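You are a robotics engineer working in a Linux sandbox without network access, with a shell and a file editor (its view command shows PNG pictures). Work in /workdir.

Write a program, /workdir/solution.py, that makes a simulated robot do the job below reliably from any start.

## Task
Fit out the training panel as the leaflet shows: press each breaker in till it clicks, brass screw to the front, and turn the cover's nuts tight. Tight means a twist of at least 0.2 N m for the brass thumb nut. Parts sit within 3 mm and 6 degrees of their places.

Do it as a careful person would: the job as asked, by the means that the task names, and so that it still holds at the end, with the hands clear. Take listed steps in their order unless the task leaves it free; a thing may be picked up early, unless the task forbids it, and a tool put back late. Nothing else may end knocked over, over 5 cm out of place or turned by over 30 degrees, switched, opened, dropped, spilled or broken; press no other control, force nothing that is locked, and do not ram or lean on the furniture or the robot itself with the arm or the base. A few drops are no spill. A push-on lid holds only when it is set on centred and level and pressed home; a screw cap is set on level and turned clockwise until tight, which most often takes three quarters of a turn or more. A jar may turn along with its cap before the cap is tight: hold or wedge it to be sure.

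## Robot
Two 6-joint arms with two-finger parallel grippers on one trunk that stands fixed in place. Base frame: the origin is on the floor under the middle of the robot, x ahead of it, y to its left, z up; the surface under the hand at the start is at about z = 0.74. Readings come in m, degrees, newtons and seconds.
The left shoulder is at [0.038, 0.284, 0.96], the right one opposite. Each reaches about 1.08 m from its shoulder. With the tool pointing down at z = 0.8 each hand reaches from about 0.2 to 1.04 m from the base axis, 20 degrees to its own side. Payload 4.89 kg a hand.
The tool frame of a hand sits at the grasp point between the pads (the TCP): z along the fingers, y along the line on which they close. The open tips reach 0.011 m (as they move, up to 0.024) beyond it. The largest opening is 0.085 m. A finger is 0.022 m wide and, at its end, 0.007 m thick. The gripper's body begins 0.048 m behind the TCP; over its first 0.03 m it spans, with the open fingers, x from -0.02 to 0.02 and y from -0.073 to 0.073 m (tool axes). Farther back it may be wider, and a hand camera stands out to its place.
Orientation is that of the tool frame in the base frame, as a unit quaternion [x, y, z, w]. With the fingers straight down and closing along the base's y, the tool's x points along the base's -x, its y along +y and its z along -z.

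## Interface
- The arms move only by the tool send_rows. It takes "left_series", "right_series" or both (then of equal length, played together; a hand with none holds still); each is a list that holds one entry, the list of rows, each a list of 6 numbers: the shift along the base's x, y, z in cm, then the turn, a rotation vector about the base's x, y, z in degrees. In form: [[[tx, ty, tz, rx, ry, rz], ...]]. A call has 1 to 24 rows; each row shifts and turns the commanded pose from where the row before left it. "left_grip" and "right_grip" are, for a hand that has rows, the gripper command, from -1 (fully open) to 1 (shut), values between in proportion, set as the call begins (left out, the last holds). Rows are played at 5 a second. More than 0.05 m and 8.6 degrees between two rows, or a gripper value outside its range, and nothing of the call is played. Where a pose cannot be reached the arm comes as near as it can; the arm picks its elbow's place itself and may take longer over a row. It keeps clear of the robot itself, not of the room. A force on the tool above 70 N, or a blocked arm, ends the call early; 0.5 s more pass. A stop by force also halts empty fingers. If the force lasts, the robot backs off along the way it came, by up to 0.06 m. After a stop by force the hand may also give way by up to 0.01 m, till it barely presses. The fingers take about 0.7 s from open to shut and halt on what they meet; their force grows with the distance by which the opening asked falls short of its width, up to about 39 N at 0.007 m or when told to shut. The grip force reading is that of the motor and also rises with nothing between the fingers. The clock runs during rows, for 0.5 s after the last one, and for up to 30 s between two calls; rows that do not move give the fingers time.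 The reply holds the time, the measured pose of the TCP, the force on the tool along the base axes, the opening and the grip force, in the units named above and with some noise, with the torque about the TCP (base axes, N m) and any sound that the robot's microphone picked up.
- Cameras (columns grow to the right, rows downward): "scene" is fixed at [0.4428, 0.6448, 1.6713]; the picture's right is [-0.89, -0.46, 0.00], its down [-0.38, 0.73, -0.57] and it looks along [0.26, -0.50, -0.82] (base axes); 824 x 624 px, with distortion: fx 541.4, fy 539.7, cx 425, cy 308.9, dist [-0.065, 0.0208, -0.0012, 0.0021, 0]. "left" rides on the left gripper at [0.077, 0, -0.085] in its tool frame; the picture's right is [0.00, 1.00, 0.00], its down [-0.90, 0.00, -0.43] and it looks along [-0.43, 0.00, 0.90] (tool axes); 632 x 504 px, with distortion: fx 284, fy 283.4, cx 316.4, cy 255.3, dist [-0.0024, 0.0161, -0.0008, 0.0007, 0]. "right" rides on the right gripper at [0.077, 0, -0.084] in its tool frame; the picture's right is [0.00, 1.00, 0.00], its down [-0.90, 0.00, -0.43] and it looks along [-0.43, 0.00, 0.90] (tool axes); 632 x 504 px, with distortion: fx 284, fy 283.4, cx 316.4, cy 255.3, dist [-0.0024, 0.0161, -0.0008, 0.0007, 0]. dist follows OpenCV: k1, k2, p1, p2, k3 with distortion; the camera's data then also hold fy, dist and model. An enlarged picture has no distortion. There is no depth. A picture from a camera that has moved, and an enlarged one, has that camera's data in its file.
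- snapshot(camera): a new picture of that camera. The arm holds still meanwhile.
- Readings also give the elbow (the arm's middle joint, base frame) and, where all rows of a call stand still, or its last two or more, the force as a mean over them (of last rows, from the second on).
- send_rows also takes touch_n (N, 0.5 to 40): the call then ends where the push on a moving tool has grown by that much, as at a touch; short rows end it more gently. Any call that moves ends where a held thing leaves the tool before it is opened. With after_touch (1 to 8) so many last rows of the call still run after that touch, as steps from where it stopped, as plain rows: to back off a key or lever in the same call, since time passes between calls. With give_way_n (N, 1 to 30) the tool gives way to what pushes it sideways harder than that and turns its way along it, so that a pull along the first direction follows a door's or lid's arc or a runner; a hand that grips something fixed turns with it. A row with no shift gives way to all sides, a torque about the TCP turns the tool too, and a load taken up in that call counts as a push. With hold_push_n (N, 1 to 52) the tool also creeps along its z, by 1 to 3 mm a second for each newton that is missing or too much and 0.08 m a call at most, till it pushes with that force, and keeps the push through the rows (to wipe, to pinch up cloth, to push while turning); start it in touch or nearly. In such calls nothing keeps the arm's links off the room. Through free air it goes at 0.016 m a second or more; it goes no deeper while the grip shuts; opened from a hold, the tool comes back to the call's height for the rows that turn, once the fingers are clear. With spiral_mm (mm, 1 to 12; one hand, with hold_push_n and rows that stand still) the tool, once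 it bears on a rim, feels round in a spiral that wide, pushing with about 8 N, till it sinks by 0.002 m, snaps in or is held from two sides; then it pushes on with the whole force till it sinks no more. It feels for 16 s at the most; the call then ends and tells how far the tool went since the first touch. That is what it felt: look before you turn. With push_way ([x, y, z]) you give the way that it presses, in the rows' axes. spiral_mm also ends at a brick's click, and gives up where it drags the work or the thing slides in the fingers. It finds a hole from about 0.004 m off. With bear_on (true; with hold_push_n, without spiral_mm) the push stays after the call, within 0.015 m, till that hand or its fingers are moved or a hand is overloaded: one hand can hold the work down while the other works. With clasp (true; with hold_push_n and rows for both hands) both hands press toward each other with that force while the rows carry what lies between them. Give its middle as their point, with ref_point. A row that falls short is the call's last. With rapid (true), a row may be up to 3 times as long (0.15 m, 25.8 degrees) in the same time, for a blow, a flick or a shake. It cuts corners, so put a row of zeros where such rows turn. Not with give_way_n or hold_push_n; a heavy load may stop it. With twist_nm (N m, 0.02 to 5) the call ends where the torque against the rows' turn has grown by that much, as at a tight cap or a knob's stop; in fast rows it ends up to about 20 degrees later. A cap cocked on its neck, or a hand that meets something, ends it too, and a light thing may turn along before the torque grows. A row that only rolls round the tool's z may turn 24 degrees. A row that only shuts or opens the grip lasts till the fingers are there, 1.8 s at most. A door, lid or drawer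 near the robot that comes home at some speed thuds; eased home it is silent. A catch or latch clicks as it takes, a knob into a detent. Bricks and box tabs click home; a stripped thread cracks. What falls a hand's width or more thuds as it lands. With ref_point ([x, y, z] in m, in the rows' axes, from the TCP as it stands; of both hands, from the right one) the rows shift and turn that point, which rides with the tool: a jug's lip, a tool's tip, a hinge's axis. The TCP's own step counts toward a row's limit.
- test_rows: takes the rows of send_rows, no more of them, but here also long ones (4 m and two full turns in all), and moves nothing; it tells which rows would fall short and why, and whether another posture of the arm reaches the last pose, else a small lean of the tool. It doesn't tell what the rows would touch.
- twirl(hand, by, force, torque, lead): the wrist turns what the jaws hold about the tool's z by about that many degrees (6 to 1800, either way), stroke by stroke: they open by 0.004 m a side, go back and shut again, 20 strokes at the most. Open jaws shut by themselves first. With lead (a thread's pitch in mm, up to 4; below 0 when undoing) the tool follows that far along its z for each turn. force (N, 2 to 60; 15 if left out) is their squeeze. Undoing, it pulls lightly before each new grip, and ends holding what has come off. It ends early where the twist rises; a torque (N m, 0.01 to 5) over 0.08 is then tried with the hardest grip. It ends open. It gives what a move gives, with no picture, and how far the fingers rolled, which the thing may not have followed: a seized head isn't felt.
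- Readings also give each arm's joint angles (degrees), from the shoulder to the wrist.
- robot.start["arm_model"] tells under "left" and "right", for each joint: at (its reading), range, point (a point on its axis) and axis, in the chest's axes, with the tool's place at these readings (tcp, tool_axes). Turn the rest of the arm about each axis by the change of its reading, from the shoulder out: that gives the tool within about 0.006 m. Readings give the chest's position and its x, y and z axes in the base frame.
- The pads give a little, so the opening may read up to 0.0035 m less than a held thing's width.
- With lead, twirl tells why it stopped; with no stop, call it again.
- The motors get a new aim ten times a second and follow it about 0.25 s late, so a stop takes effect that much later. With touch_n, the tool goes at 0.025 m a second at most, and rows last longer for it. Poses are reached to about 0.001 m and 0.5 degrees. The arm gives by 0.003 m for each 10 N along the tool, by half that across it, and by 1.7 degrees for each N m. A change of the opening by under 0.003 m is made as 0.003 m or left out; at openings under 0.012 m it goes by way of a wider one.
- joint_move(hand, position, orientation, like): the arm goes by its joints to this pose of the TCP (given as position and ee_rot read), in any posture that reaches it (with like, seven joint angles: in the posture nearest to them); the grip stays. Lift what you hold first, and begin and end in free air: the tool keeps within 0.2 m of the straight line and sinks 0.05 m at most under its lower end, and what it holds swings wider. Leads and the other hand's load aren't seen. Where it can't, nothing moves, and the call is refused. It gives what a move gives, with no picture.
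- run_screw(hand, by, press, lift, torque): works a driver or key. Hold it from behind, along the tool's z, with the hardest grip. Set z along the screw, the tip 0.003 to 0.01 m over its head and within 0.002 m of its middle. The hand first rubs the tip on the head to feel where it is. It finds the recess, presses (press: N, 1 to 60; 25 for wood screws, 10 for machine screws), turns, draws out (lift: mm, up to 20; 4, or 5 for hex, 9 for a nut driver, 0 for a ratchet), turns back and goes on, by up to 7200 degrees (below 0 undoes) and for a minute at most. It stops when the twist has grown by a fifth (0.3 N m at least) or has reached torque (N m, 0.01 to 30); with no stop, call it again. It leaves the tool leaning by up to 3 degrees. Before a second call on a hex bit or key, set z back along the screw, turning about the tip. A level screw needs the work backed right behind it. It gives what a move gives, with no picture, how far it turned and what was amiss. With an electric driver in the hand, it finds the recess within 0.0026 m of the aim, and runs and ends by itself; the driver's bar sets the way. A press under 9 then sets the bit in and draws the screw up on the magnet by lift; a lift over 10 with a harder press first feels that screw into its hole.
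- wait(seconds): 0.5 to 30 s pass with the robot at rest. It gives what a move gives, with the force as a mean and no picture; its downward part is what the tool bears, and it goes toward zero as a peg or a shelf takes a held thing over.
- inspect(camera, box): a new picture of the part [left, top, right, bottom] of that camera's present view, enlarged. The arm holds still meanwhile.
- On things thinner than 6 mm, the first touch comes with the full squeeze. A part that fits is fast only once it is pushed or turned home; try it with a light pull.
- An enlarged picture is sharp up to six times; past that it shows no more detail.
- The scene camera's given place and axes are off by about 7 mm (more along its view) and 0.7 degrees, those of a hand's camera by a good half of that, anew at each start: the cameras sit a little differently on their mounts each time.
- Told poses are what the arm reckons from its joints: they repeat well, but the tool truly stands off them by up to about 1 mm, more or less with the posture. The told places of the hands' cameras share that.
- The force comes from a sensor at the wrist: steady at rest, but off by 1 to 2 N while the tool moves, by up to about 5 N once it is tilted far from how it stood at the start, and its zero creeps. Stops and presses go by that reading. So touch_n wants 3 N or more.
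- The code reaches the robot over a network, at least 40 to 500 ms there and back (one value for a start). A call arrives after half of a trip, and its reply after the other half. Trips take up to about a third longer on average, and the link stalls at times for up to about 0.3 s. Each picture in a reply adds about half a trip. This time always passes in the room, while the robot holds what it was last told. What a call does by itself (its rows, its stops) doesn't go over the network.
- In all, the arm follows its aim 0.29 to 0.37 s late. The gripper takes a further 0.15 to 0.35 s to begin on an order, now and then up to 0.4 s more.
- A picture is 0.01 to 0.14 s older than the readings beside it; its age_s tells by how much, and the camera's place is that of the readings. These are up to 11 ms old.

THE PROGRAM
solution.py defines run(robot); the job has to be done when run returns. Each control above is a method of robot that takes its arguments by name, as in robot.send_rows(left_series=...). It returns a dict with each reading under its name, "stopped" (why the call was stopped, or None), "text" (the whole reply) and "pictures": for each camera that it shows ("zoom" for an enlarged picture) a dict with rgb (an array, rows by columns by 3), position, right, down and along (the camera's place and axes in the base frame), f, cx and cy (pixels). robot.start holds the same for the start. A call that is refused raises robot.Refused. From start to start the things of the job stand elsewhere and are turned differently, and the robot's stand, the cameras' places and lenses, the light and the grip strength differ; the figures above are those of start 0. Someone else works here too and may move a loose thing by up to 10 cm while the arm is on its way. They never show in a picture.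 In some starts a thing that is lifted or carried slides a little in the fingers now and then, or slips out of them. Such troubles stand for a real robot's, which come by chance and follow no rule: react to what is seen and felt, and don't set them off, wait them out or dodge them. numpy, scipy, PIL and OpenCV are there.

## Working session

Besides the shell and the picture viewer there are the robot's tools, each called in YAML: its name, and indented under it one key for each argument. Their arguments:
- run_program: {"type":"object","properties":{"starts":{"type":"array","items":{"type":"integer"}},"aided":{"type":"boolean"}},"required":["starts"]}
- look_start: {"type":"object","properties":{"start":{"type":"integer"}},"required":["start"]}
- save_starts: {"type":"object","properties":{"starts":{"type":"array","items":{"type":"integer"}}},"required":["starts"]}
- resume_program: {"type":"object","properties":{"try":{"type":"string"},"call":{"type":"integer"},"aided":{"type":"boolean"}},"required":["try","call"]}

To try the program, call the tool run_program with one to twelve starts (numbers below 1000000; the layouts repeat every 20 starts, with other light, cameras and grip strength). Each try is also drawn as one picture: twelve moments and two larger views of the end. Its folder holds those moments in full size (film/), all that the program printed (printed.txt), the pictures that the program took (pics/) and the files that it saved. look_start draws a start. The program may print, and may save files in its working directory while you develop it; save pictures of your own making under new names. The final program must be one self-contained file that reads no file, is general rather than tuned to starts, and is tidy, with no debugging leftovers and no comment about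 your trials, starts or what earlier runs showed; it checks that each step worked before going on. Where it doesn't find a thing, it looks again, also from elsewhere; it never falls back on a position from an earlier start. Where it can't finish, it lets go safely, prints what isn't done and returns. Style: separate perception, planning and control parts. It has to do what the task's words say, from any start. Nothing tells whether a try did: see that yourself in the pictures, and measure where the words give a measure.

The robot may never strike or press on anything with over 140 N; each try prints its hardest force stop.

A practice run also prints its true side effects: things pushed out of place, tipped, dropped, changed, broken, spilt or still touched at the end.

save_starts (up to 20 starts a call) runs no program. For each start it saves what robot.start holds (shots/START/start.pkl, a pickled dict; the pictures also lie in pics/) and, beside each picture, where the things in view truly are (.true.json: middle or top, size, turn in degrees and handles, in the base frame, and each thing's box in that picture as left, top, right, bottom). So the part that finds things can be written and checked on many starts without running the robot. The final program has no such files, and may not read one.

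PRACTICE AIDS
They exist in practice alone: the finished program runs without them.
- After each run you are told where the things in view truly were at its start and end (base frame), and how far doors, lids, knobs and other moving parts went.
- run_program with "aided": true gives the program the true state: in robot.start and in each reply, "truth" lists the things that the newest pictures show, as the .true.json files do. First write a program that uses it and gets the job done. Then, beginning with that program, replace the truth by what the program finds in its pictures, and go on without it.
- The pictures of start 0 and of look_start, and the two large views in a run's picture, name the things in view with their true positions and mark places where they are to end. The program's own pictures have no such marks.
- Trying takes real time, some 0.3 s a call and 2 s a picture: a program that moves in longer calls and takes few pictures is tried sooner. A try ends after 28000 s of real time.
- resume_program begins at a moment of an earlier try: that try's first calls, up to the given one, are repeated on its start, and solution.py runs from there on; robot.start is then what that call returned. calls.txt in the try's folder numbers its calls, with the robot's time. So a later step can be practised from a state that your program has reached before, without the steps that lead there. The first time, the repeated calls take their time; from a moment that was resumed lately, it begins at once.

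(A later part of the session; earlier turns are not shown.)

```bash
cd /workdir; ls; wc -l src/*; ls runs | tail -30
```

```text
pics
runs
shots
solution.py
src
start0
w
  100 src/a_geometry.py
  161 src/b_shape.py
  172 src/c_models.py
  447 src/d_perception.py
  327 src/e_planning.py
  519 src/f_control.py
 1726 total
008_start13
008_start14
008_start15
008_start16
008_start4
008_start5
008_start6
009_start4
010_start11
010_start2
010_start7
010_start8
011_start20
011_start21
011_start23
011_start24
011_start25
011_start26
011_start29
011_start30
011_start33
011_start34
011_start35
011_start36
012_start20
012_start23
012_start24
012_start25
012_start29
012_start34
```

```bash
cd /workdir; cat src/a_geometry.py src/b_shape.py src/c_models.py
```

```text
"""Fits out the training panel: bars, breakers, cover and thumb nuts, as the leaflet shows.

Geometry and models   the things of the job, the gripper, and how each is held
Perception            finds and measures these models in the hand cameras' pictures
Planning              arm kinematics, clearance, routes, and the choice of grasps
Control               the arms' moves, the checked steps, and the job as a whole
"""
import contextlib
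import itertools
from collections import namedtuple
from functools import cached_property, lru_cache

import cv2
import numpy as np
from scipy.optimize import least_squares
from scipy.spatial.transform import Rotation

MM = 0.001
EX, EY, EZ = np.eye(3)


# =============================================================================
# Geometry
# =============================================================================

def turn(axis, degrees):
    """Rotation matrix about a unit axis."""
    return cv2.Rodrigues(np.asarray(axis, float) * np.radians(degrees))[0]


def turn_vector(matrix):
    """Rotation vector of a matrix, in radians."""
    return Rotation.from_matrix(matrix).as_rotvec()


def frame(rotation=np.eye(3), place=(0, 0, 0)):
    """A pose as a 4 x 4 matrix; stacks of rotations and places give a stack of poses."""
    pose = np.zeros(np.broadcast_shapes(np.shape(rotation)[:-2], np.shape(place)[:-1]) + (4, 4))
    pose[..., :3, :3], pose[..., :3, 3], pose[..., 3, 3] = rotation, place, 1
    return pose


def frame_from_axes(axes, place):
    return frame(Rotation.from_matrix(np.array(axes, float).T).as_matrix(), place)


def inverse(pose):
    return frame(pose[:3, :3].T, -pose[:3, :3].T @ pose[:3, 3])


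def carry(pose, points):
    """Points given in the frame `pose`, expressed in its parent frame."""
    return np.asarray(points) @ pose[:3, :3].T + pose[:3, 3]


def shifted(pose, shift):
    return frame(pose[:3, :3], pose[:3, 3] + shift)


def nudge(step, pivot=np.zeros(3)):
    """The motion of a shift (step[:3]) and a turn about a pivot (step[3:], radians)."""
    rotation = Rotation.from_rotvec(step[..., 3:]).as_matrix()
    return frame(rotation, pivot - (rotation @ pivot[..., None])[..., 0] + step[..., :3])


def gap(a, b):
    """Distance (m) and angle (degrees) between two poses."""
    angle = np.degrees(np.linalg.norm(turn_vector(a[:3, :3] @ b[:3, :3].T)))
    return np.linalg.norm(a[:3, 3] - b[:3, 3]), angle


def yaw_of(pose):
    return np.degrees(np.arctan2(pose[1, 0], pose[0, 0]))


def tilt_of(pose):
    return np.degrees(np.arccos(np.clip(pose[2, 2], -1, 1)))


def unit(vectors):
    return vectors / np.linalg.norm(vectors, axis=-1, keepdims=True)


def spread(shifts_mm, turns_degrees):
    """How far a pose may be off, along and about three axes."""
    return np.r_[np.ones(3) * shifts_mm * MM, np.radians(np.ones(3) * turns_degrees)]


def pointing_down(yaw, lean=0.0):
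    """Tool orientation. At yaw 0 the camera is on the robot's side; a lean lowers it."""
    return turn(EZ, yaw) @ turn(EY, 180 - lean)


def directions(count):
    """Unit vectors spread evenly over the sphere."""
    k = np.arange(count) + 0.5
    z, angle = 1 - 2 * k / count, np.pi * (1 + 5 ** 0.5) * k
    return np.c_[np.sqrt(1 - z * z) * np.cos(angle), np.sqrt(1 - z * z) * np.sin(angle), z]


class Solid(namedtuple("Solid", "middle half colour round")):
    """A box, or the upright cylinder inside it. A flat one is a mark on a face."""

    def moved(self, shift):
        return self._replace(middle=self.middle + shift)

    def edge_rows(self, spacing):
        """Rows of: a point on an edge, a half step along it, and two directions across it."""
        middle, half = self.middle, self.half
        if self.round:
            count = max(8, int(2 * np.pi * half[0] / spacing))
            for k, z in itertools.product(range(count), {-half[2], half[2]}):
                out = turn(EZ, 360 * k / count) @ EX
                yield middle + half[0] * out + z * EZ, np.cross(EZ, out) * 0.1 * half[0], out, EZ
            return
        for order in ((0, 1, 2), (1, 2, 0), (2, 0, 1)):
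            (along, u, v), (length, du, dv) = np.eye(3)[list(order)], half[list(order)]
            count = int(round(2 * length / spacing))
            for k, a, b in itertools.product(range(count), {-du, du}, {-dv, dv}):
                point = middle + along * length * ((2 * k + 1) / count - 1) + a * u + b * v
                yield point, along * 0.7 * length / count, u, v

    def face_rows(self, spacing, rng):
        """Rows of: a random point just outside a face, and the face's normal."""
        areas = np.roll(self.half, 1) * np.roll(self.half, 2)
        count = int(8 * areas.sum() / spacing ** 2) + 8
        normals = np.eye(3)[rng.choice(3, count, p=areas / areas.sum())] * rng.choice(SIDES, (count, 1))
        points = np.where(normals, normals, rng.uniform(-0.8, 0.8, (count, 3)))
        if self.round:
            points[:, :2] = unit(points[:, :2]) * np.abs(points[:, :2]).max(1, keepdims=True)
            normals = np.where(normals[:, 2:], normals, points * (1, 1, 0))
        return np.stack([self.middle + points * (self.half + 0.05 * MM), normals], 1)


def span(middle, half):
    return middle - half, middle + half


def box(x, y, z, colour, round_=False):
    """A solid from its ranges in mm."""
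    low, high = np.array([x, y, z], float).T * MM
    return Solid((low + high) / 2, np.abs(high - low) / 2, colour, round_)


def cylinder(x, y, radius, z, colour):
    return box(span(x, radius), span(y, radius), z, colour, True)


# `detail` is a colour or an edge's direction; `seen` tells, per line of sight, how much each point counts.
Samples = namedtuple("Samples", "points detail seen")


class Shape:
    """A rigid thing made of solids, with sample points on its edges and faces."""

    SIGHT_LINES = directions(240)
    SAMPLE_COUNT = 110

    def __init__(self, solids, spacing=4 * MM):
        self.solids = solids
        self.spacing = spacing
        bodies = [solid for solid in solids if solid.half[2] > 0]
        self.middles, self.halves, self.colours, self.rounds = map(np.array, zip(*bodies))
        self.low = (self.middles - self.halves).min(0)
        self.high = (self.middles + self.halves).max(0)
        self.middle = (self.low + self.high) / 2
        self.radius = np.linalg.norm(self.high - self.low) / 2
        self.corners = np.array(list(itertools.product(*zip(self.low, self.high))))

    def distances(self, points):
        """Signed distance from each point to each solid."""
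        offset = np.abs(points[:, None] - self.middles)
        over = offset - self.halves
        radial = np.hypot(offset[..., 0], offset[..., 1]) - self.halves[:, 0]
        over[:, self.rounds, 0] = radial[:, self.rounds]
        over[:, self.rounds, 1] = -1.0
        return np.linalg.norm(np.maximum(over, 0), axis=2) + np.minimum(over.max(2), 0)

    def hides(self, points, eye, margin=-0.2 * MM):
        """Which points have a solid between them and the eye (both in this shape's frame)."""
        start = points[:, None] - self.middles
        way = (eye - points)[:, None]
        way = np.where(np.abs(way) < 1e-9, 1e-9, way)
        halves = self.halves + margin
        first, second = (-halves - start) / way, (halves - start) / way
        enter, leave = np.minimum(first, second).max(2), np.maximum(first, second).min(2)
        a = (way[..., :2] ** 2).sum(2)
        b = (start[..., :2] * way[..., :2]).sum(2)
        square = b * b - a * ((start[..., :2] ** 2).sum(2) - halves[:, 0] ** 2)
        root = np.sqrt(np.maximum(square, 0))
        enter = np.where(self.rounds, np.maximum(enter, (-b - root) / a), enter)
        leave = np.where(self.rounds, np.minimum(leave, (-b + root) / a), leave)
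        return (np.minimum(leave, 1) > np.maximum(enter, 0) + 1e-9).any(1)

    def _colour_at(self, points):
        distance = self.distances(points)
        return np.where(distance.min(1) < 0, self.colours[distance.argmin(1)], "")

    @cached_property
    def edge_rows(self):
        """Points on all edges that show, each with a half step along its edge."""
        rows = []
        for solid in (solid for solid in self.solids if solid.colour != "text"):
            found = np.array(list(solid.edge_rows(self.spacing))).reshape(-1, 4, 3)
            if solid.half[2] > 0:
                point, _, u, v = found.transpose(1, 0, 2)
                around = np.array([self._colour_at(point + 0.1 * MM * (a * u + b * v))
                                   for a, b in itertools.product((1, -1), repeat=2)])
                filled = (around != "").sum(0)
                flush = (filled == 2) & ((around == solid.colour).sum(0) == 2)
                found = found[(filled < 4) & ~flush]
            rows.append(found[:, :2])
        return np.concatenate(rows)

    def edges(self, eye):
        """The edge points that the eye sees, outlines of cylinders included."""
        rows = [self.edge_rows]
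        for middle, half in zip(self.middles[self.rounds], self.halves[self.rounds]):
            to_eye = (eye - middle) * (1, 1, 0)
            cosine = half[0] / max(np.linalg.norm(to_eye), 1e-6)
            count = int(round(2 * half[2] / self.spacing))
            if cosine < 0.5 and count:
                heights = half[2] * ((2 * np.arange(count) + 1) / count - 1)
                steps = np.tile(EZ * 0.7 * half[2] / count, (count, 1))
                for sign in (1, -1):
                    out = turn(EZ, sign * np.degrees(np.arccos(cosine))) @ unit(to_eye)
                    rows.append(np.stack([middle + half[0] * out + np.outer(heights, EZ), steps], 1))
        rows = np.concatenate(rows)
        rows = rows[~self.hides(rows[:, 0], eye)]
        return rows[:, 0], rows[:, 1]

    def _samples(self, points, detail, groups, normals=None):
        """A few of the points, small groups well represented, and how much each shows from where."""
        _, group, sizes = np.unique(groups, return_inverse=True, return_counts=True)
        chance = sizes[group] ** -0.5 * (1 if normals is None else 1 + 2 * (normals[:, 2] > 0.5))
        kept = np.random.default_rng(0).choice(len(points), min(self.SAMPLE_COUNT, len(points)),
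                                               replace=False, p=chance / chance.sum())
        seen = np.array([~self.hides(points[kept], self.middle + line, -0.01 * MM) for line in self.SIGHT_LINES])
        if normals is not None:
            seen = seen * np.maximum(self.SIGHT_LINES @ normals[kept].T, 0)
        return Samples(points[kept].astype(np.float32), detail[kept], seen.astype(np.float32))

    @cached_property
    def edge_samples(self):
        points, steps = self.edge_rows.transpose(1, 0, 2)
        return self._samples(points, unit(steps).astype(np.float32), np.abs(steps).argmax(1))

    @cached_property
    def face_samples(self):
        rng = np.random.default_rng(0)
        rows, colours = np.zeros((0, 2, 3)), np.zeros(0, int)
        for solid in self.solids:
            marked = (np.abs(rows[:, 0] - solid.middle) < solid.half + 0.1 * MM).all(1) & (solid.half[2] == 0)
            new = solid.face_rows(self.spacing / 2, rng)
            new = new[(self.distances(new[:, 0]).min(1) > 0) & (solid.colour in COLOURS)]
            new = new if solid.half[2] else new[new[:, 1, 2] > 0]
            rows = np.r_[rows[~marked], new]
            colours = np.r_[colours[~marked], [COLOURS.index(solid.colour) for _ in new]].astype(int)
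        return self._samples(rows[:, 0], colours, colours, rows[:, 1])


# =============================================================================
# Models (sizes in mm; a thing's origin is the middle of its underside)
# =============================================================================

COLOURS = ("red", "blue", "yellow", "green", "brass", "copper", "black", "grey", "white")
SIDES = (1, -1)
TABLE_HEIGHT = 0.74
SLOT_PITCH = 28
SLOTS = (-3, -2, -1, 1, 2, 3, 4, 5)
UPRIGHT = np.eye(3)
ON_SIDE = [turn(EY, 90), turn(EY, -90)]
ON_END = [turn(EX, 90), turn(EX, -90)]
UPSIDE_DOWN = turn(EX, 180)
LEAFLET_LEAN = turn(EX, 60.3)

# The pads close along `axis` on `width`. They come along `way` till their tips are at `point`;
# coming from the side instead, they go `sink` past it.
Grip = namedtuple("Grip", "axis width point sink way", defaults=(0, -EZ))

# `key` is the colour near the middle, `rests` the ways it can lie, `yaws` the range of turns to try.
# It is fitted with the first of its grips, and `how` names the way it goes home.
Part = namedtuple("Part", "name shape key rests yaws grips how", defaults=((), None))


def panel_solids():
    solids = [box(span(0, 166), span(0, 80), (0, 8), "grey"),
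              box(span(0, 157), span(0, 38.6), (8, 9.5), "black")]
    for side in SIDES:
        solids += [box(span(0, 166), span(78.5 * side, 1.5), (8, 13.5), "grey"),
                   box(span(164.5 * side, 1.5), span(0, 80), (8, 13.5), "grey"),
                   box(span(0, 157), span(40.3 * side, 1.7), (8, 21), "black"),
                   cylinder(0, 62 * side, 7, (8, 55), "metal"),
                   cylinder(0, 62 * side, 3, (55, 71), "metal")]
        solids += [cylinder(156 * end, 70 * side, 4, (8, 55), "grey") for end in SIDES]
    solids += [box(span(SLOT_PITCH * (k + 0.5), 1.1), span(0, 38.6), (9.5, 20), "black")
               for k in range(-6, 6) if k != -5]
    solids += [cylinder(x, y, 3, (8, 18), "metal") for x, y in ((-132, 62), (-32, 62), (40, -62), (124, -62))]
    solids += [box(span(SLOT_PITCH * k, 5), span(17, 13), (9.5, 9.5), "copper") for k in (-5, -4, *SLOTS)]
    return solids + [box((-145, -19.5), span(-60, 7), (8, 8), "yellow")]


def leaflet_solids():
    solids = [box(span(0, 210), (0, 297), (-2, 0), "grey"),
              box((74, 194.5), (16.5, 73.5), (0, 0), "plate")]
    solids += [cylinder(134.2, y, 4.5, (0, 0), "brass") for y in (22.4, 67.6)]
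    solids += [box(span(134.2 + 10.25 * k, 4.2), span(44.6, 7.6), (0, 0), "printed") for k in SLOTS]
    solids += [box(span(x, 0.6), (7.5, 267), (0, 0), "line") for x in (-201, -67.2, 67.2, 201)]
    return solids + [box(span(0, 201), span(y, 0.6), (0, 0), "line") for y in (7.5, 93.7, 180.7, 267)]


def breaker(name, colour, half, toggle_half, toggle_colour, screws):
    solids = [box(span(0, half), span(0, 38), (0, 22), "black"),
              box(span(0, half), span(0, 38), (22, 45), colour),
              box(span(0, half - 0.7), span(0, 21), (45, 61), colour),
              box(span(0, toggle_half), (4.5, 12), (61, 68), toggle_colour),
              box(span(0, half - 3), (-17, -2), (61, 61), "text")]
    solids += [cylinder(x, -30, 4.65, (45, 45), "brass") for x in screws]
    grips = [Grip(EY, 42, 48 * EZ), Grip(EY, 76, 20 * EZ), Grip(EX, 2 * half, 28 * EZ)]
    return Part(name, Shape(solids, 3 * MM), colour, [UPRIGHT] + ON_SIDE + ON_END, (0, 360), grips, "press")


def bar(name, key, colour, strip_colour, half):
    solids = [box(span(0, half), span(0, 8), (0, 10), colour),
              box(span(0, half - 15), span(0, 7.9), (10, 15), colour),
              box(span(0, half - 17), span(0, 5), (15, 25), strip_colour)]
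    solids += [cylinder((half - 7) * end, 0, 3.4, (10, 10), "black") for end in SIDES]
    solids += [cylinder((half - 22.7) * k / 3, 0, 3, (25, 25), "metal") for k in range(-3, 4)]
    grips = [Grip(EY, 10, 16.5 * EZ), Grip(EX, 2 * (half - 16), 16 * EZ, 1.5)]
    grips += [Grip(EZ, 25.5, np.array([x, 3 * side, 12.5]), 0, side * EY) for x in (0, -22, 22) for side in SIDES]
    return Part(name, Shape(solids, 3 * MM), key, [UPRIGHT] + ON_END, (0, 180), grips, "lay")


def cover():
    solids = [box(span(0, 164), span(50.25 * side, 27.75), (0, 3), "grey") for side in SIDES]
    solids += [box(x, span(0, 22.5), (0, 3), "grey") for x in ((-164, -154.5), span(0, 13.5), (154.5, 164))]
    solids += [box(span(0, 7.5), span(0, 17), (3, 33), "black")]
    solids += [cylinder(0, 62 * side, 3.5, (3, 3), "hole") for side in SIDES]
    return Part("cover", Shape(solids, 6 * MM), "black", [UPRIGHT], (0, 180), [Grip(EY, 34, 12 * EZ)], "lay")


def nut():
    solids = [cylinder(0, 0, 8.7, (0, 8), "brass"), cylinder(0, 0, 12.8, (8, 21), "brass"),
              cylinder(0, 0, 3.1, (21, 21), "hole")]
    rests = [UPRIGHT, UPSIDE_DOWN] + [turn(EZ, yaw) @ ON_SIDE[0] for yaw in range(0, 360, 20)]
    grips = [Grip(EY, 26, 8.5 * EZ), Grip(EY, 26, 3 * EZ)]
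    return Part("thumb nut", Shape(solids, 2 * MM), "brass", rests, (0, 1), grips, "screw")


PANEL = Part("panel", Shape(panel_solids(), 6 * MM), "black", [UPRIGHT], (0, 360))
LEAFLET = Part("leaflet", Shape(leaflet_solids(), 8 * MM), "grey", [LEAFLET_LEAN], (-150, -30))
MAIN = breaker("main breaker", "black", 26.5, 20, "white", (-13, 13))
BREAKERS = [breaker(f"{colour} breaker", colour, 12.5, 6, "black", (0,)) for colour in COLOURS[:3]]
NEUTRAL_BAR = bar("neutral bar", "white", "grey", "white", 57)
GROUND_BAR = bar("ground bar", "green", "green", "metal", 49)
COVER = cover()
NUT = nut()
STOCK = [(COVER, 1), *zip(BREAKERS, (3, 3, 2)), (MAIN, 1), (GROUND_BAR, 1), (NUT, 2), (NEUTRAL_BAR, 1)]


def fingertip(opening):
    """How far the finger tips reach beyond the TCP at this opening (both in mm)."""
    return np.sqrt(57.5 ** 2 - (opening / 2 - 5.7) ** 2) - 33.3


@lru_cache(maxsize=None)
def hand(opening):
    """Fingers, gripper body and wrist in the tool frame, for an opening in mm."""
    half, tip = opening / 2, fingertip(opening)
    solids = [box(span(0, 20), span(0, max(half + 31, 60)), (-78, -48), "black"),
              cylinder(0, 0, 43, (-180, -78), "black")]
    for side in SIDES:
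        for x, y, z in ((11, 7.5, (tip - 38, tip)), (8, 13, (tip - 38, tip - 7)),
                        (14, 22, (tip - 46, tip - 36)), (20, 31, (-48, tip - 42))):
            solids.append(box(span(0, x), (side * half, side * (half + y)), z, "black"))
    return Part("hand", Shape(solids), None, [], ())


CAMERA_HOUSING = Part("camera", Shape([box((40, 105), span(0, 25), (-120, -68), "black")], 8 * MM), None, [], ())


class Thing:
    """A model and where it is."""

    def __init__(self, part, pose):
        self.part, self.shape, self.pose = part, part.shape, pose

    @property
    def middle(self):
        return carry(self.pose, self.shape.middle)

    @property
    def bottom(self):
        return carry(self.pose, self.shape.edge_rows[:, 0])[:, 2].min()

    def encloses(self, points, margin):
        local = carry(inverse(self.pose), points)
        return ((local > self.shape.low - margin) & (local < self.shape.high + margin)).all(-1)

    def distance_to(self, points, enough):
        """Least distance to the points, negative inside, and at most `enough`."""
        near = points[self.encloses(points, enough)]
        return self.shape.distances(carry(inverse(self.pose), near)).min(initial=enough) if len(near) else enough

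    def clearance(self, others, enough):
        """Least distance to the other things, negative where they overlap, and at most `enough`."""
        for other in others:
            if np.linalg.norm(self.middle - other.middle) < self.shape.radius + other.shape.radius + enough:
                for a, b in ((self, other), (other, self)):
                    enough = min(enough, a.distance_to(carry(b.pose, b.shape.edge_rows[:, 0]), max(enough, 0)))
        return enough


# A place on the panel (m, in its frame) and the part that belongs there.
Seat = namedtuple("Seat", "part place")


def job_steps(order):
    """The leaflet's steps, each a list of seats that may be filled in any order."""
    def seat(part, *place):
        return Seat(part, tuple(MM * np.array(place)))

    breakers = [seat(part, SLOT_PITCH * k, 0, 9.5) for part, k in zip(order, SLOTS)]
    return [[seat(NEUTRAL_BAR, -82, 62, 8), seat(GROUND_BAR, 82, -62, 8)], [seat(MAIN, -126, 0, 9.5)],
            breakers[:3], breakers[3:], [seat(COVER, 0, 0, 55.2)], [seat(NUT, 0, 62 * side, 58.2) for side in SIDES]]


def fitted_panel(seats):
    """The panel with these seats filled."""
    solids = [solid.moved(seat.place) for seat in seats for solid in seat.part.shape.solids]
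    return PANEL._replace(shape=Shape(PANEL.shape.solids + solids, PANEL.shape.spacing))
```

```bash
cd /workdir; cat src/d_perception.py
```

```text
# =============================================================================
# Perception
# =============================================================================

def ramp(value, start, end):
    return np.clip((value - start) / (end - start), 0, 1)


def kept(method):
    """A property that is remembered for the pictures used last."""
    return property(lru_cache(maxsize=11)(method))


class Camera:
    """What is learnt about a hand camera: the table's colour in it, and its mounting error."""

    def __init__(self):
        self.table_colour = None
        self.mount = np.eye(4)

    def balance(self, views):
        pixels = np.concatenate([view.rgb[::4, ::4].reshape(-1, 3) for view in views]).astype(np.float32)
        plain = (np.ptp(pixels, axis=1) < 0.35 * pixels.max(1)) & (pixels.mean(1) > 0.6 * np.median(pixels))
        self.table_colour = np.median(pixels[plain], axis=0)


class View:
    """A picture without distortion, its camera's place, and the things that rode with the hand."""

    def __init__(self, picture, camera, blockers=()):
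        self.rgb = picture["rgb"]
        self.told = frame_from_axes([picture[k] for k in ("right", "down", "along")], picture["position"])
        self.focal, self.centre = picture["f"], np.array([picture["cx"], picture["cy"]])
        self.size = np.array(self.rgb.shape[1::-1])
        self.camera, self.blockers = camera, list(blockers)

    @property
    def pose(self):
        return self.told @ self.camera.mount

    @property
    def eye(self):
        return self.pose[:3, 3]

    def project(self, points, pose=None):
        local = carry(inverse(self.pose if pose is None else pose), points)
        return local[..., :2] / np.maximum(local[..., 2:], MM) * self.focal + self.centre

    def pixel_size(self, points):
        return carry(inverse(self.pose), points)[..., 2] / self.focal

    def on_plane(self, pixels, height):
        rays = np.c_[(pixels - self.centre) / self.focal, np.ones(len(pixels))] @ self.pose[:3, :3].T
        return self.eye + rays * ((height - self.eye[2]) / np.minimum(rays[:, 2:], -0.05))

    def shows(self, points, others=(), border=4):
        """Which points lie in the picture with nothing known in front of them."""
        pixels = self.project(points)
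        shown = ((pixels > border) & (pixels < self.size - 1 - border)).all(-1)
        for thing in (*self.blockers, *others):
            back = inverse(thing.pose)
            shown[shown] = ~thing.shape.hides(carry(back, points[shown]), carry(back, self.eye), 0.5 * MM)
        return shown

    @kept
    def shade(self):
        """Logarithm of the picture, so that an edge counts alike in light and shadow."""
        return np.log(cv2.GaussianBlur(self.rgb.astype(np.float32), (0, 0), 0.8) + 20)

    @kept
    def colours(self):
        """For each of COLOURS, how well each pixel matches it, from 0 to 255."""
        rgb = cv2.GaussianBlur(self.rgb.astype(np.float32), (0, 0), 1.0)
        hue, saturation, value = cv2.split(cv2.cvtColor(rgb / self.camera.table_colour, cv2.COLOR_RGB2HSV))

        def tinted(middle, half, least):
            off = np.abs((hue - middle + 180) % 360 - 180)
            return ramp(off, half + 8, half) * ramp(saturation, least - 0.12, least) * ramp(value, 0.1, 0.2)

        glare = ramp(value, 1.5, 1.9) + ramp(rgb.max(2), 235, 250)
        pale = ramp(saturation, 0.36, 0.24)
        around = cv2.resize(cv2.medianBlur(self.rgb[::6, ::6].min(2), 25), tuple(self.size)) + 1.0
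        maps = dict(red=tinted(0, 10, 0.42), blue=tinted(221, 16, 0.38), green=tinted(118, 36, 0.3),
                    yellow=tinted(46, 7, 0.58), brass=tinted(42, 10, 0.58) + glare,
                    copper=tinted(22, 8, 0.52) + glare,
                    black=ramp(value, 0.9, 0.6) * ramp(saturation * value, 0.3, 0.18),
                    grey=pale * ramp(value, 0.4, 0.6), white=pale * ramp(rgb.min(2) / around, 1.0, 1.2))
        return np.array([np.uint8(255 * np.minimum(maps[colour], 1)) for colour in COLOURS])

    @kept
    def edges(self):
        """Along thin edges: their strength times the cosine and sine of twice the gradient's angle."""
        dx, dy = (cv2.Sobel(self.shade, -1, *order, scale=1 / 8) for order in ((1, 0), (0, 1)))
        thin = cv2.Canny((dx * 1000).astype(np.int16), (dy * 1000).astype(np.int16), 15, 25, L2gradient=True)
        field = np.dstack([(dx * dx - dy * dy).mean(2), (2 * dx * dy).mean(2)])
        return field * ((thin > 0) / ((dx * dx + dy * dy).mean(2) + 0.025 ** 2))[..., None]

    @lru_cache(maxsize=40)
    def edge_field(self, level):
        """The edges in hundredths, spread by a width that doubles every second level."""
        sigma = 2 ** (level / 2)
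        return np.int16(cv2.GaussianBlur(self.edges, (0, 0), sigma) * (220 * sigma))


def likeness(shape, poses, views, slack, others=None):
    """For many poses at once: how well the colours agree, and the edges within `slack` metres.

    With `others` given the poses lie close together, and what hides the first counts for all.
    """
    sums = np.zeros((2, 3, len(poses)))
    middle = carry(poses[0], shape.middle)
    for view in views:
        local = (inverse(view.pose) @ poses).astype(np.float32)
        rotation, place = local[:, :3, :3], local[:, :3, 3:]
        to_eye = -(place * rotation).sum(1) - shape.middle
        line = np.argmax(to_eye @ Shape.SIGHT_LINES.T, axis=1)
        for kind, samples in enumerate((shape.face_samples, shape.edge_samples)):
            x, y, z = (rotation @ samples.points.T + place).transpose(1, 0, 2)
            x, y = x / np.maximum(z, MM), y / np.maximum(z, MM)
            u, v = ((a * view.focal + np.float32(c + 0.5)).astype(int) for a, c in zip((x, y), view.centre))
            shown = (u >= 0) & (v >= 0) & (u < view.size[0]) & (v < view.size[1])
            if others is not None:
                shown &= view.shows(carry(poses[0], samples.points), others)
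            pixel = np.where(shown, v * view.size[0] + u, 0)
            if kind == 0:
                match = view.colours.reshape(len(COLOURS), -1)[samples.detail, pixel] / np.float32(255)
            else:
                tx, ty, tz = (rotation @ samples.detail.T).transpose(1, 0, 2)
                tx, ty = tx - x * tz, ty - y * tz
                blur = slack * view.focal / np.linalg.norm(middle - view.eye)
                field = view.edge_field(max(0, round(2 * np.log2(blur)))).reshape(-1, 2).take(pixel, axis=0)
                match = field[..., 0] * (ty * ty - tx * tx) - field[..., 1] * 2 * tx * ty
                match = np.clip(match / (100 * (tx * tx + ty * ty) + 1), -0.3, 1)
            weight = samples.seen[line]
            sums[kind] += (match * weight * shown).sum(1), (weight * shown).sum(1), weight.sum(1) / len(views)
    least = 0.6 if others is None else 0.1
    return sums[:, 0] / np.maximum(sums[:, 1], least * sums[:, 2] + 0.1)


def merit(colour, edges):
    return (0.2 + 0.8 * colour) * edges


def search(shape, pose, views, doubt, others=(), axes=UPRIGHT):
    """The best pose within about `doubt` (along `axes`), by trying many and narrowing down."""
    rng = np.random.default_rng(0)
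    best = pose[None]
    reach = max(doubt[:3].max(), 0.6 * shape.radius * doubt[3:].max())
    for scale, count in ((1, 1200), (0.4, 500), (0.15, 400)):
        steps = (rng.normal(size=(count, 2, 3)) * doubt.reshape(2, 3) * scale @ axes.T).reshape(-1, 6)
        parents = best[np.arange(count) % len(best)]
        middles = parents[:, :3, :3] @ shape.middle + parents[:, :3, 3]
        poses = np.concatenate([best, nudge(steps, middles) @ parents])
        score = merit(*likeness(shape, poses, views, max(0.5 * reach * scale, 0.6 * MM), others))
        best = poses[np.argsort(-score)[:6]]
    return best[0]


def match_edges(view, points, steps, reach):
    """Across each projected edge, the likeliest edge in the picture within `reach` metres."""
    pixels = view.project(points)
    along = view.project(points + steps) - pixels
    normals = unit(along[:, ::-1] * (-1, 1) + 1e-9)
    radius = max(reach / np.median(view.pixel_size(points)), 1.5)
    offsets = np.arange(-np.ceil(radius) - 1.5, np.ceil(radius) + 1.6, 0.5)
    grid = (pixels[:, None, None] + offsets[:, None, None] * normals[:, None, None]
            + np.linspace(-1, 1, 5)[:, None] * along[:, None, None]).astype(np.float32)
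    profile = cv2.remap(view.shade, grid.reshape(len(points), -1, 2), None, cv2.INTER_LINEAR,
                        borderMode=cv2.BORDER_REPLICATE)
    profile = np.exp(profile).reshape(len(points), len(offsets), 5, 3).mean(2)
    slope = np.linalg.norm(profile[:, 2:] - profile[:, :-2], axis=2)
    before, here, after = slope[:, :-2], slope[:, 1:-1], slope[:, 2:]
    contrast = here / profile[:, 2:-2].mean(2)
    strength = np.where((here > before) & (here >= after), contrast ** 2 / (contrast ** 2 + 0.04 ** 2), 0)
    rows, k = np.arange(len(points)), np.argmax(strength * np.exp(-(offsets[2:-2] / radius) ** 2), axis=1)
    a, b, c = before[rows, k], here[rows, k], after[rows, k]
    offset = offsets[2:-2][k] + np.clip(0.25 * (a - c) / np.minimum(a - 2 * b + c, -1e-9), -0.25, 0.25)
    return pixels + offset[:, None] * normals, normals, strength[rows, k]


# From 0 to 1: how well model and pictures agree (`merit`), their edges alone (`support`), and how much shows (`share`).
Sighting = namedtuple("Sighting", "pose merit support share")


def fit(shape, pose, views, doubt, others=(), axes=UPRIGHT, expected=None):
    """Draws the model's edges onto those of the pictures, staying near the expected pose."""
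    expected = pose if expected is None else expected
    stiffness = np.kron(np.eye(2), axes.T) / doubt[:, None]
    visible, share = [], 0.0
    for view in views:
        points, steps = shape.edges(carry(inverse(pose), view.eye))
        shown = view.shows(carry(pose, points), others)
        if shown.sum() > 5:
            visible.append((view, points[shown], steps[shown]))
            share = max(share, shown.mean())
    if not visible:
        return Sighting(pose, 0.0, 0.0, 0.0)
    for reach in np.array([3, 2, 1.5, 1, 1, 0.8, 0.8]) * MM:
        pivot = carry(pose, shape.middle)
        rows = []
        for view, points, steps in visible:
            points = carry(pose, points)
            found, normals, strength = match_edges(view, points, steps @ pose[:3, :3].T, reach)
            pixels, size = view.project(points), view.pixel_size(points)
            across = np.c_[normals, -((pixels - view.centre) * normals).sum(1) / view.focal]
            across = across @ view.pose[:3, :3].T
            miss = ((found - pixels) * normals).sum(1) * size
            rows.append(np.c_[across, np.cross(points - pivot, across), miss, strength, size])
        rows = np.concatenate(rows)
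        jacobian, (miss, strength, size) = rows[:, :6], rows[:, 6:].T
        home = np.r_[carry(expected, shape.middle) - pivot, turn_vector(expected[:3, :3] @ pose[:3, :3].T)]
        noise, step = np.maximum(reach / 3, 0.5 * size), np.zeros(6)
        for _ in range(4):
            weight = strength / (noise ** 2 + (miss - jacobian @ step) ** 2) * min(1, 60 / len(miss))
            step = np.linalg.solve((jacobian.T * weight) @ jacobian + stiffness.T @ stiffness,
                                   (jacobian.T * weight) @ miss + stiffness.T @ stiffness @ home)
        pose = nudge(step, pivot) @ pose
    axis = np.concatenate([np.abs(steps).argmax(1) for _, _, steps in visible])
    agreeing = strength * (np.abs(miss) < np.maximum(0.6 * MM, size))
    support = np.average(agreeing, weights=np.bincount(axis)[axis] ** -0.5)
    colour = likeness(shape, pose[None], views, MM, others)[0, 0]
    return Sighting(pose, merit(colour, support), support, share)


def locate(shape, pose, views, doubt, others=(), axes=UPRIGHT, margin=0.02):
    """Measures a thing that is known to within `doubt`; a pose farther off has to be better by `margin`."""
    near = fit(shape, pose, views, doubt, others, axes)
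    far = fit(shape, search(shape, pose, views, doubt, others, axes), views, doubt, others, axes, pose)
    return far if far.merit > near.merit + margin else near


class Table:
    """The table top: its height, its outline, and where it was seen to be bare."""

    CELL, CORNER, CELLS = 5 * MM, np.array([0.15, -0.8]), (320, 220)

    def __init__(self, views, height):
        self.height = height
        cells = np.indices(self.CELLS[::-1]).transpose(1, 2, 0)
        points = np.dstack([self.CORNER + cells * self.CELL, np.full(cells.shape[:2], height)])
        votes = np.zeros(cells.shape[:2])
        for view in views:
            bright = view.rgb.mean(2) > 0.68 * view.camera.table_colour.mean()
            plain = cv2.blur(np.linalg.norm(view.edges, axis=2), (9, 9)) < 0.06
            bare = (view.colours[COLOURS.index("grey")] > 204) & bright & plain
            votes += cv2.remap(2 * np.float32(bare) - 1, np.float32(view.project(points)), None, cv2.INTER_NEAREST)
        bare = cv2.morphologyEx(np.uint8(votes > 0), cv2.MORPH_OPEN, np.ones((5, 5)))
        _, labels, stats, _ = cv2.connectedComponentsWithStats(bare)
        areas = stats[:, cv2.CC_STAT_AREA] * (np.arange(len(stats)) > 0)
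        bare = np.uint8(areas[labels] > 0.1 * areas.max())
        self.top = cv2.fillConvexPoly(np.zeros_like(bare), cv2.convexHull(cv2.findNonZero(bare)), 1)
        self.room = cv2.distanceTransform(np.pad(bare, 1), cv2.DIST_L2, 3)[1:-1, 1:-1] * self.CELL

    def _cells(self, points):
        cells = np.round((points[..., :2] - self.CORNER) / self.CELL).astype(int)
        return tuple(np.clip(cells, 0, np.array(self.top.shape) - 1).T)

    def carries(self, points):
        return self.top[self._cells(points)] > 0

    def room_at(self, points):
        """Radius of the bare patch round each point."""
        return self.room[self._cells(points)]


def coarse_steps(shape):
    """Spacing in metres and degrees of the poses that are tried when a thing may be anywhere."""
    step = 2.5 * MM + 0.04 * shape.radius
    return step, np.degrees(1.7 * step / shape.radius)


# Where to look for a thing: resting at about `level`, its middle at points that `allows` accepts.
Region = namedtuple("Region", "level allows")


def candidates(part, view, region, others):
    """The likeliest poses of a part in one picture, with their merits."""
    shape, found = part.shape, []
    step, angle = coarse_steps(shape)
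    pixel = (view.eye[2] - region.level) / view.focal
    stride = max(1, round(step / pixel))
    key = cv2.blur(view.colours[COLOURS.index(part.key)], (2 * stride + 1,) * 2)
    busy = cv2.blur(np.linalg.norm(view.edges, axis=2), (int(0.08 / pixel),) * 2)
    pixels = np.argwhere(((key > 76) & (busy > 0.012))[::stride, ::stride])[:, ::-1] * stride
    for rest in part.rests:
        seeds = view.on_plane(pixels, region.level + np.ptp(shape.corners @ rest[2]) / 2)
        seeds = seeds[region.allows(seeds)]
        rotations = np.array([turn(EZ, yaw) @ rest for yaw in np.arange(*part.yaws, angle)])
        for batch in np.array_split(seeds, 1 + len(seeds) * len(rotations) // 2000):
            batch = batch[view.shows(batch, others)]
            if len(batch):
                poses = frame(rotations, batch[:, None] - rotations @ shape.middle).reshape(-1, 4, 4)
                score = merit(*likeness(shape, poses, [view], 0.6 * step))
                best = np.argsort(-score)[:60]
                found += zip(score[best], poses[best])
    return found


def distinct(part, ranked, count):
    """The best candidates as things, without near repeats."""
    poses = np.array([pose for _, pose in sorted(ranked, key=lambda candidate: -candidate[0])]).reshape(-1, 4, 4)
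    things = []
    while len(poses) and len(things) < count:
        things.append(Thing(part, poses[0].copy()))
        middles = poses[:, :3, :3] @ part.shape.middle + poses[:, :3, 3]
        apart = np.linalg.norm(middles - middles[0], axis=1) > 0.3 * part.shape.radius
        turned = (poses[:, :3, :3] * poses[0, :3, :3]).sum((1, 2)) < 1 + 2 * np.cos(np.radians(30))
        poses = poses[apart | turned]
    return things


def best_views(views, point, count=3):
    """The views that show a point nearest to their middle."""
    off = [np.abs(view.project(point) / view.size - 0.5).max() for view in views]
    return [views[k] for k in np.argsort(off)[:count] if off[k] < 0.55]


def screw_lead(thing, views, others):
    """How much more a breaker's front shoulder varies in colour than its back one (a logarithm); 0 if hidden."""
    patch = MM * np.array(list(itertools.product(np.arange(-7, 7.1), np.arange(-5, 5.1), [1])))
    spots = np.concatenate([solid.middle + patch for solid in thing.shape.solids if solid.colour == "brass"])
    leads = []
    for view in views:
        shoulders = [carry(thing.pose, spots * (1, end, 1)) for end in SIDES]
        shoulders = [points[view.shows(points, [thing, *others])] for points in shoulders]
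        if min(map(len, shoulders)) > 0.6 * len(spots):
            pixels = (np.round(view.project(points)).astype(int).T for points in shoulders)
            front, back = (view.shade[v, u].std(0).max() + 0.01 for u, v in pixels)
            leads.append(np.log(front / back))
    return np.mean(leads) if leads else 0.0


def measure_loose(thing, views, doubt, others):
    """Measures a loose thing: which end is its front, and whether it lies flat."""
    shape = thing.shape
    found = locate(shape, thing.pose, views, doubt, others)
    if thing.part.how == "press":
        reverse = fit(shape, found.pose @ frame(turn(EZ, 180)), views, doubt, others)
        lead = screw_lead(Thing(thing.part, found.pose), views, others)
        found = reverse if reverse.merit - found.merit > 0.3 * lead else found
    up = max((rest[2] for rest in thing.part.rests), key=lambda up: up @ found.pose[2, :3])
    levelling = np.cross(found.pose[:3, :3] @ up, EZ)
    flat = nudge(np.r_[0, 0, 0, levelling], carry(found.pose, shape.middle)) @ found.pose
    flat = fit(shape, flat, views, doubt * (1, 1, 1, 0.01, 0.01, 1), others)
    return flat if flat.merit > found.merit - 0.04 else found


def measure_held(thing, tool, view, others):
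    """Measures a thing between the pads, where it may have slid or turned."""
    shape, axes, doubt = thing.shape, tool[:3, :3], spread([2.5, 0.7, 2.5], [0.7, 3, 0.7])

    def refined(pose):
        return fit(shape, pose, [view], doubt, others, axes)

    def worth(sighting):
        return sighting.support + 0.15 * sighting.share - 0.001 * gap(sighting.pose, thing.pose)[1]

    expected = refined(thing.pose)
    if expected.support > 0.88:
        return expected
    starts = [nudge(np.r_[shift * MM * axes[:, 0], np.radians(angle) * axes[:, 1]], carry(tool, 0.012 * EZ))
              @ thing.pose for shift, angle in itertools.product((-5, 0, 5), range(-21, 22, 7))]
    slid = [refined(search(shape, start, [view], doubt * (1, 1, 1.6, 1, 1, 1), others, axes)) for start in starts]
    slid = refined(max(slid, key=worth).pose)
    return slid if worth(slid) > worth(expected) + 0.05 else expected


def detect(part, count, views, regions, others, doubted=()):
    """Up to `count` things of one kind that lie apart from the other things, each with its worth.

    Places where a close look has found nothing (`doubted`) are worth less.
    """
    shape, others, found, measured = part.shape, list(others), [], []
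    step, angle = coarse_steps(shape)
    doubt = spread([0.6 * step / MM, 0.6 * step / MM, 4], np.array([0.3, 0.3, 0.5]) * angle)
    ranked = [pair for view in views for region in regions for pair in candidates(part, view, region, others)]
    waiting = distinct(part, ranked, 80)

    def best_with(batch):
        for thing in batch:
            waiting.remove(thing)
            near = best_views(views, thing.middle)
            seen = fit(shape, search(shape, thing.pose, near, doubt, others), near, doubt, others)
            thing.pose = seen.pose
            doubts = sum(other.part is part and other.encloses(thing.middle, 0) for other in doubted)
            measured.append((thing, seen.merit * min(1, seen.share / 0.65) - 0.15 * doubts))
        measured[:] = [pair for pair in measured if pair[0].clearance(others, 0) > -4 * MM]
        return max(measured, key=lambda pair: pair[1], default=(None, 0))

    for _ in range(count):
        thing, worth = best_with(waiting[:max(2, 8 - len(measured) // 2)])
        while waiting and worth < 0.5:
            thing, worth = best_with(waiting[:4])
        if thing is None:
            break
        thing, worth = best_with([rival for rival in waiting if thing.encloses(rival.middle, 0)][:6])
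        thing.pose = measure_loose(thing, best_views(views, thing.middle), doubt / 2, others).pose
        found.append((thing, worth))
        others.append(thing)
        waiting[:] = [other for other in waiting if not thing.encloses(other.middle, 8 * MM)]
        measured[:] = [pair for pair in measured if not thing.encloses(pair[0].middle, 8 * MM)]
    return found


def calibrate(panel, views):
    """Finds the cameras' mounting errors from views of the panel; gives the panel's pose and the misfit."""
    cameras = list({view.camera: None for view in views})
    points = panel.shape.edge_rows[::12, 0]
    pose, doubt = panel.pose, spread(5, 1.2)
    for _ in range(2):
        targets = []
        for view in views:
            sighting = locate(panel.shape, pose, [view], doubt)
            if sighting.merit > 0.3:
                shown = points[view.shows(carry(sighting.pose, points))]
                targets.append((view, shown, view.project(carry(sighting.pose, shown))))

        def unpack(x):
            mounts = nudge(x[4:].reshape(-1, 6) * spread(4, 0.5))
            return nudge(np.r_[x[:3] * 0.01, 0, 0, x[3] * 0.03], panel.middle) @ panel.pose, dict(zip(cameras, mounts))

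        def misfit(x):
            pose, mounts = unpack(x)
            rows = [(view.project(carry(pose, shown), view.told @ mounts[view.camera]) - pixels).ravel()
                    for view, shown, pixels in targets]
            return np.concatenate(rows + [3 * x])

        solution = least_squares(misfit, np.zeros(4 + 6 * len(cameras)), loss="soft_l1")
        pose, mounts = unpack(solution.x)
        for camera in cameras:
            camera.mount = mounts[camera]
        doubt = spread(1.5, 0.4)
    return pose, np.sqrt(np.mean(solution.fun ** 2)), len(targets)


def read_order(view, leaflet):
    """The breaker for each slot, as the leaflet's view from above shows; None if it is unclear."""
    patch = np.array(list(itertools.product((-1.5, 0, 1.5), (39.5, 41, 42.5), (0,))))
    points = carry(leaflet.pose, MM * np.array([patch + (134.2 + 10.25 * k, 0, 0) for k in SLOTS]))
    if not view.shows(points.reshape(-1, 3)).all():
        return None
    u, v = np.round(view.project(points)).astype(int).transpose(2, 0, 1)
    match = np.array([view.colours[COLOURS.index(part.key), v, u].mean(1) / 255 for part in BREAKERS]).T
    ranked = np.sort(match, axis=1)
    return [BREAKERS[k] for k in match.argmax(1)] if (ranked[:, -1] - ranked[:, -2] > 0.3).all() else None
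```

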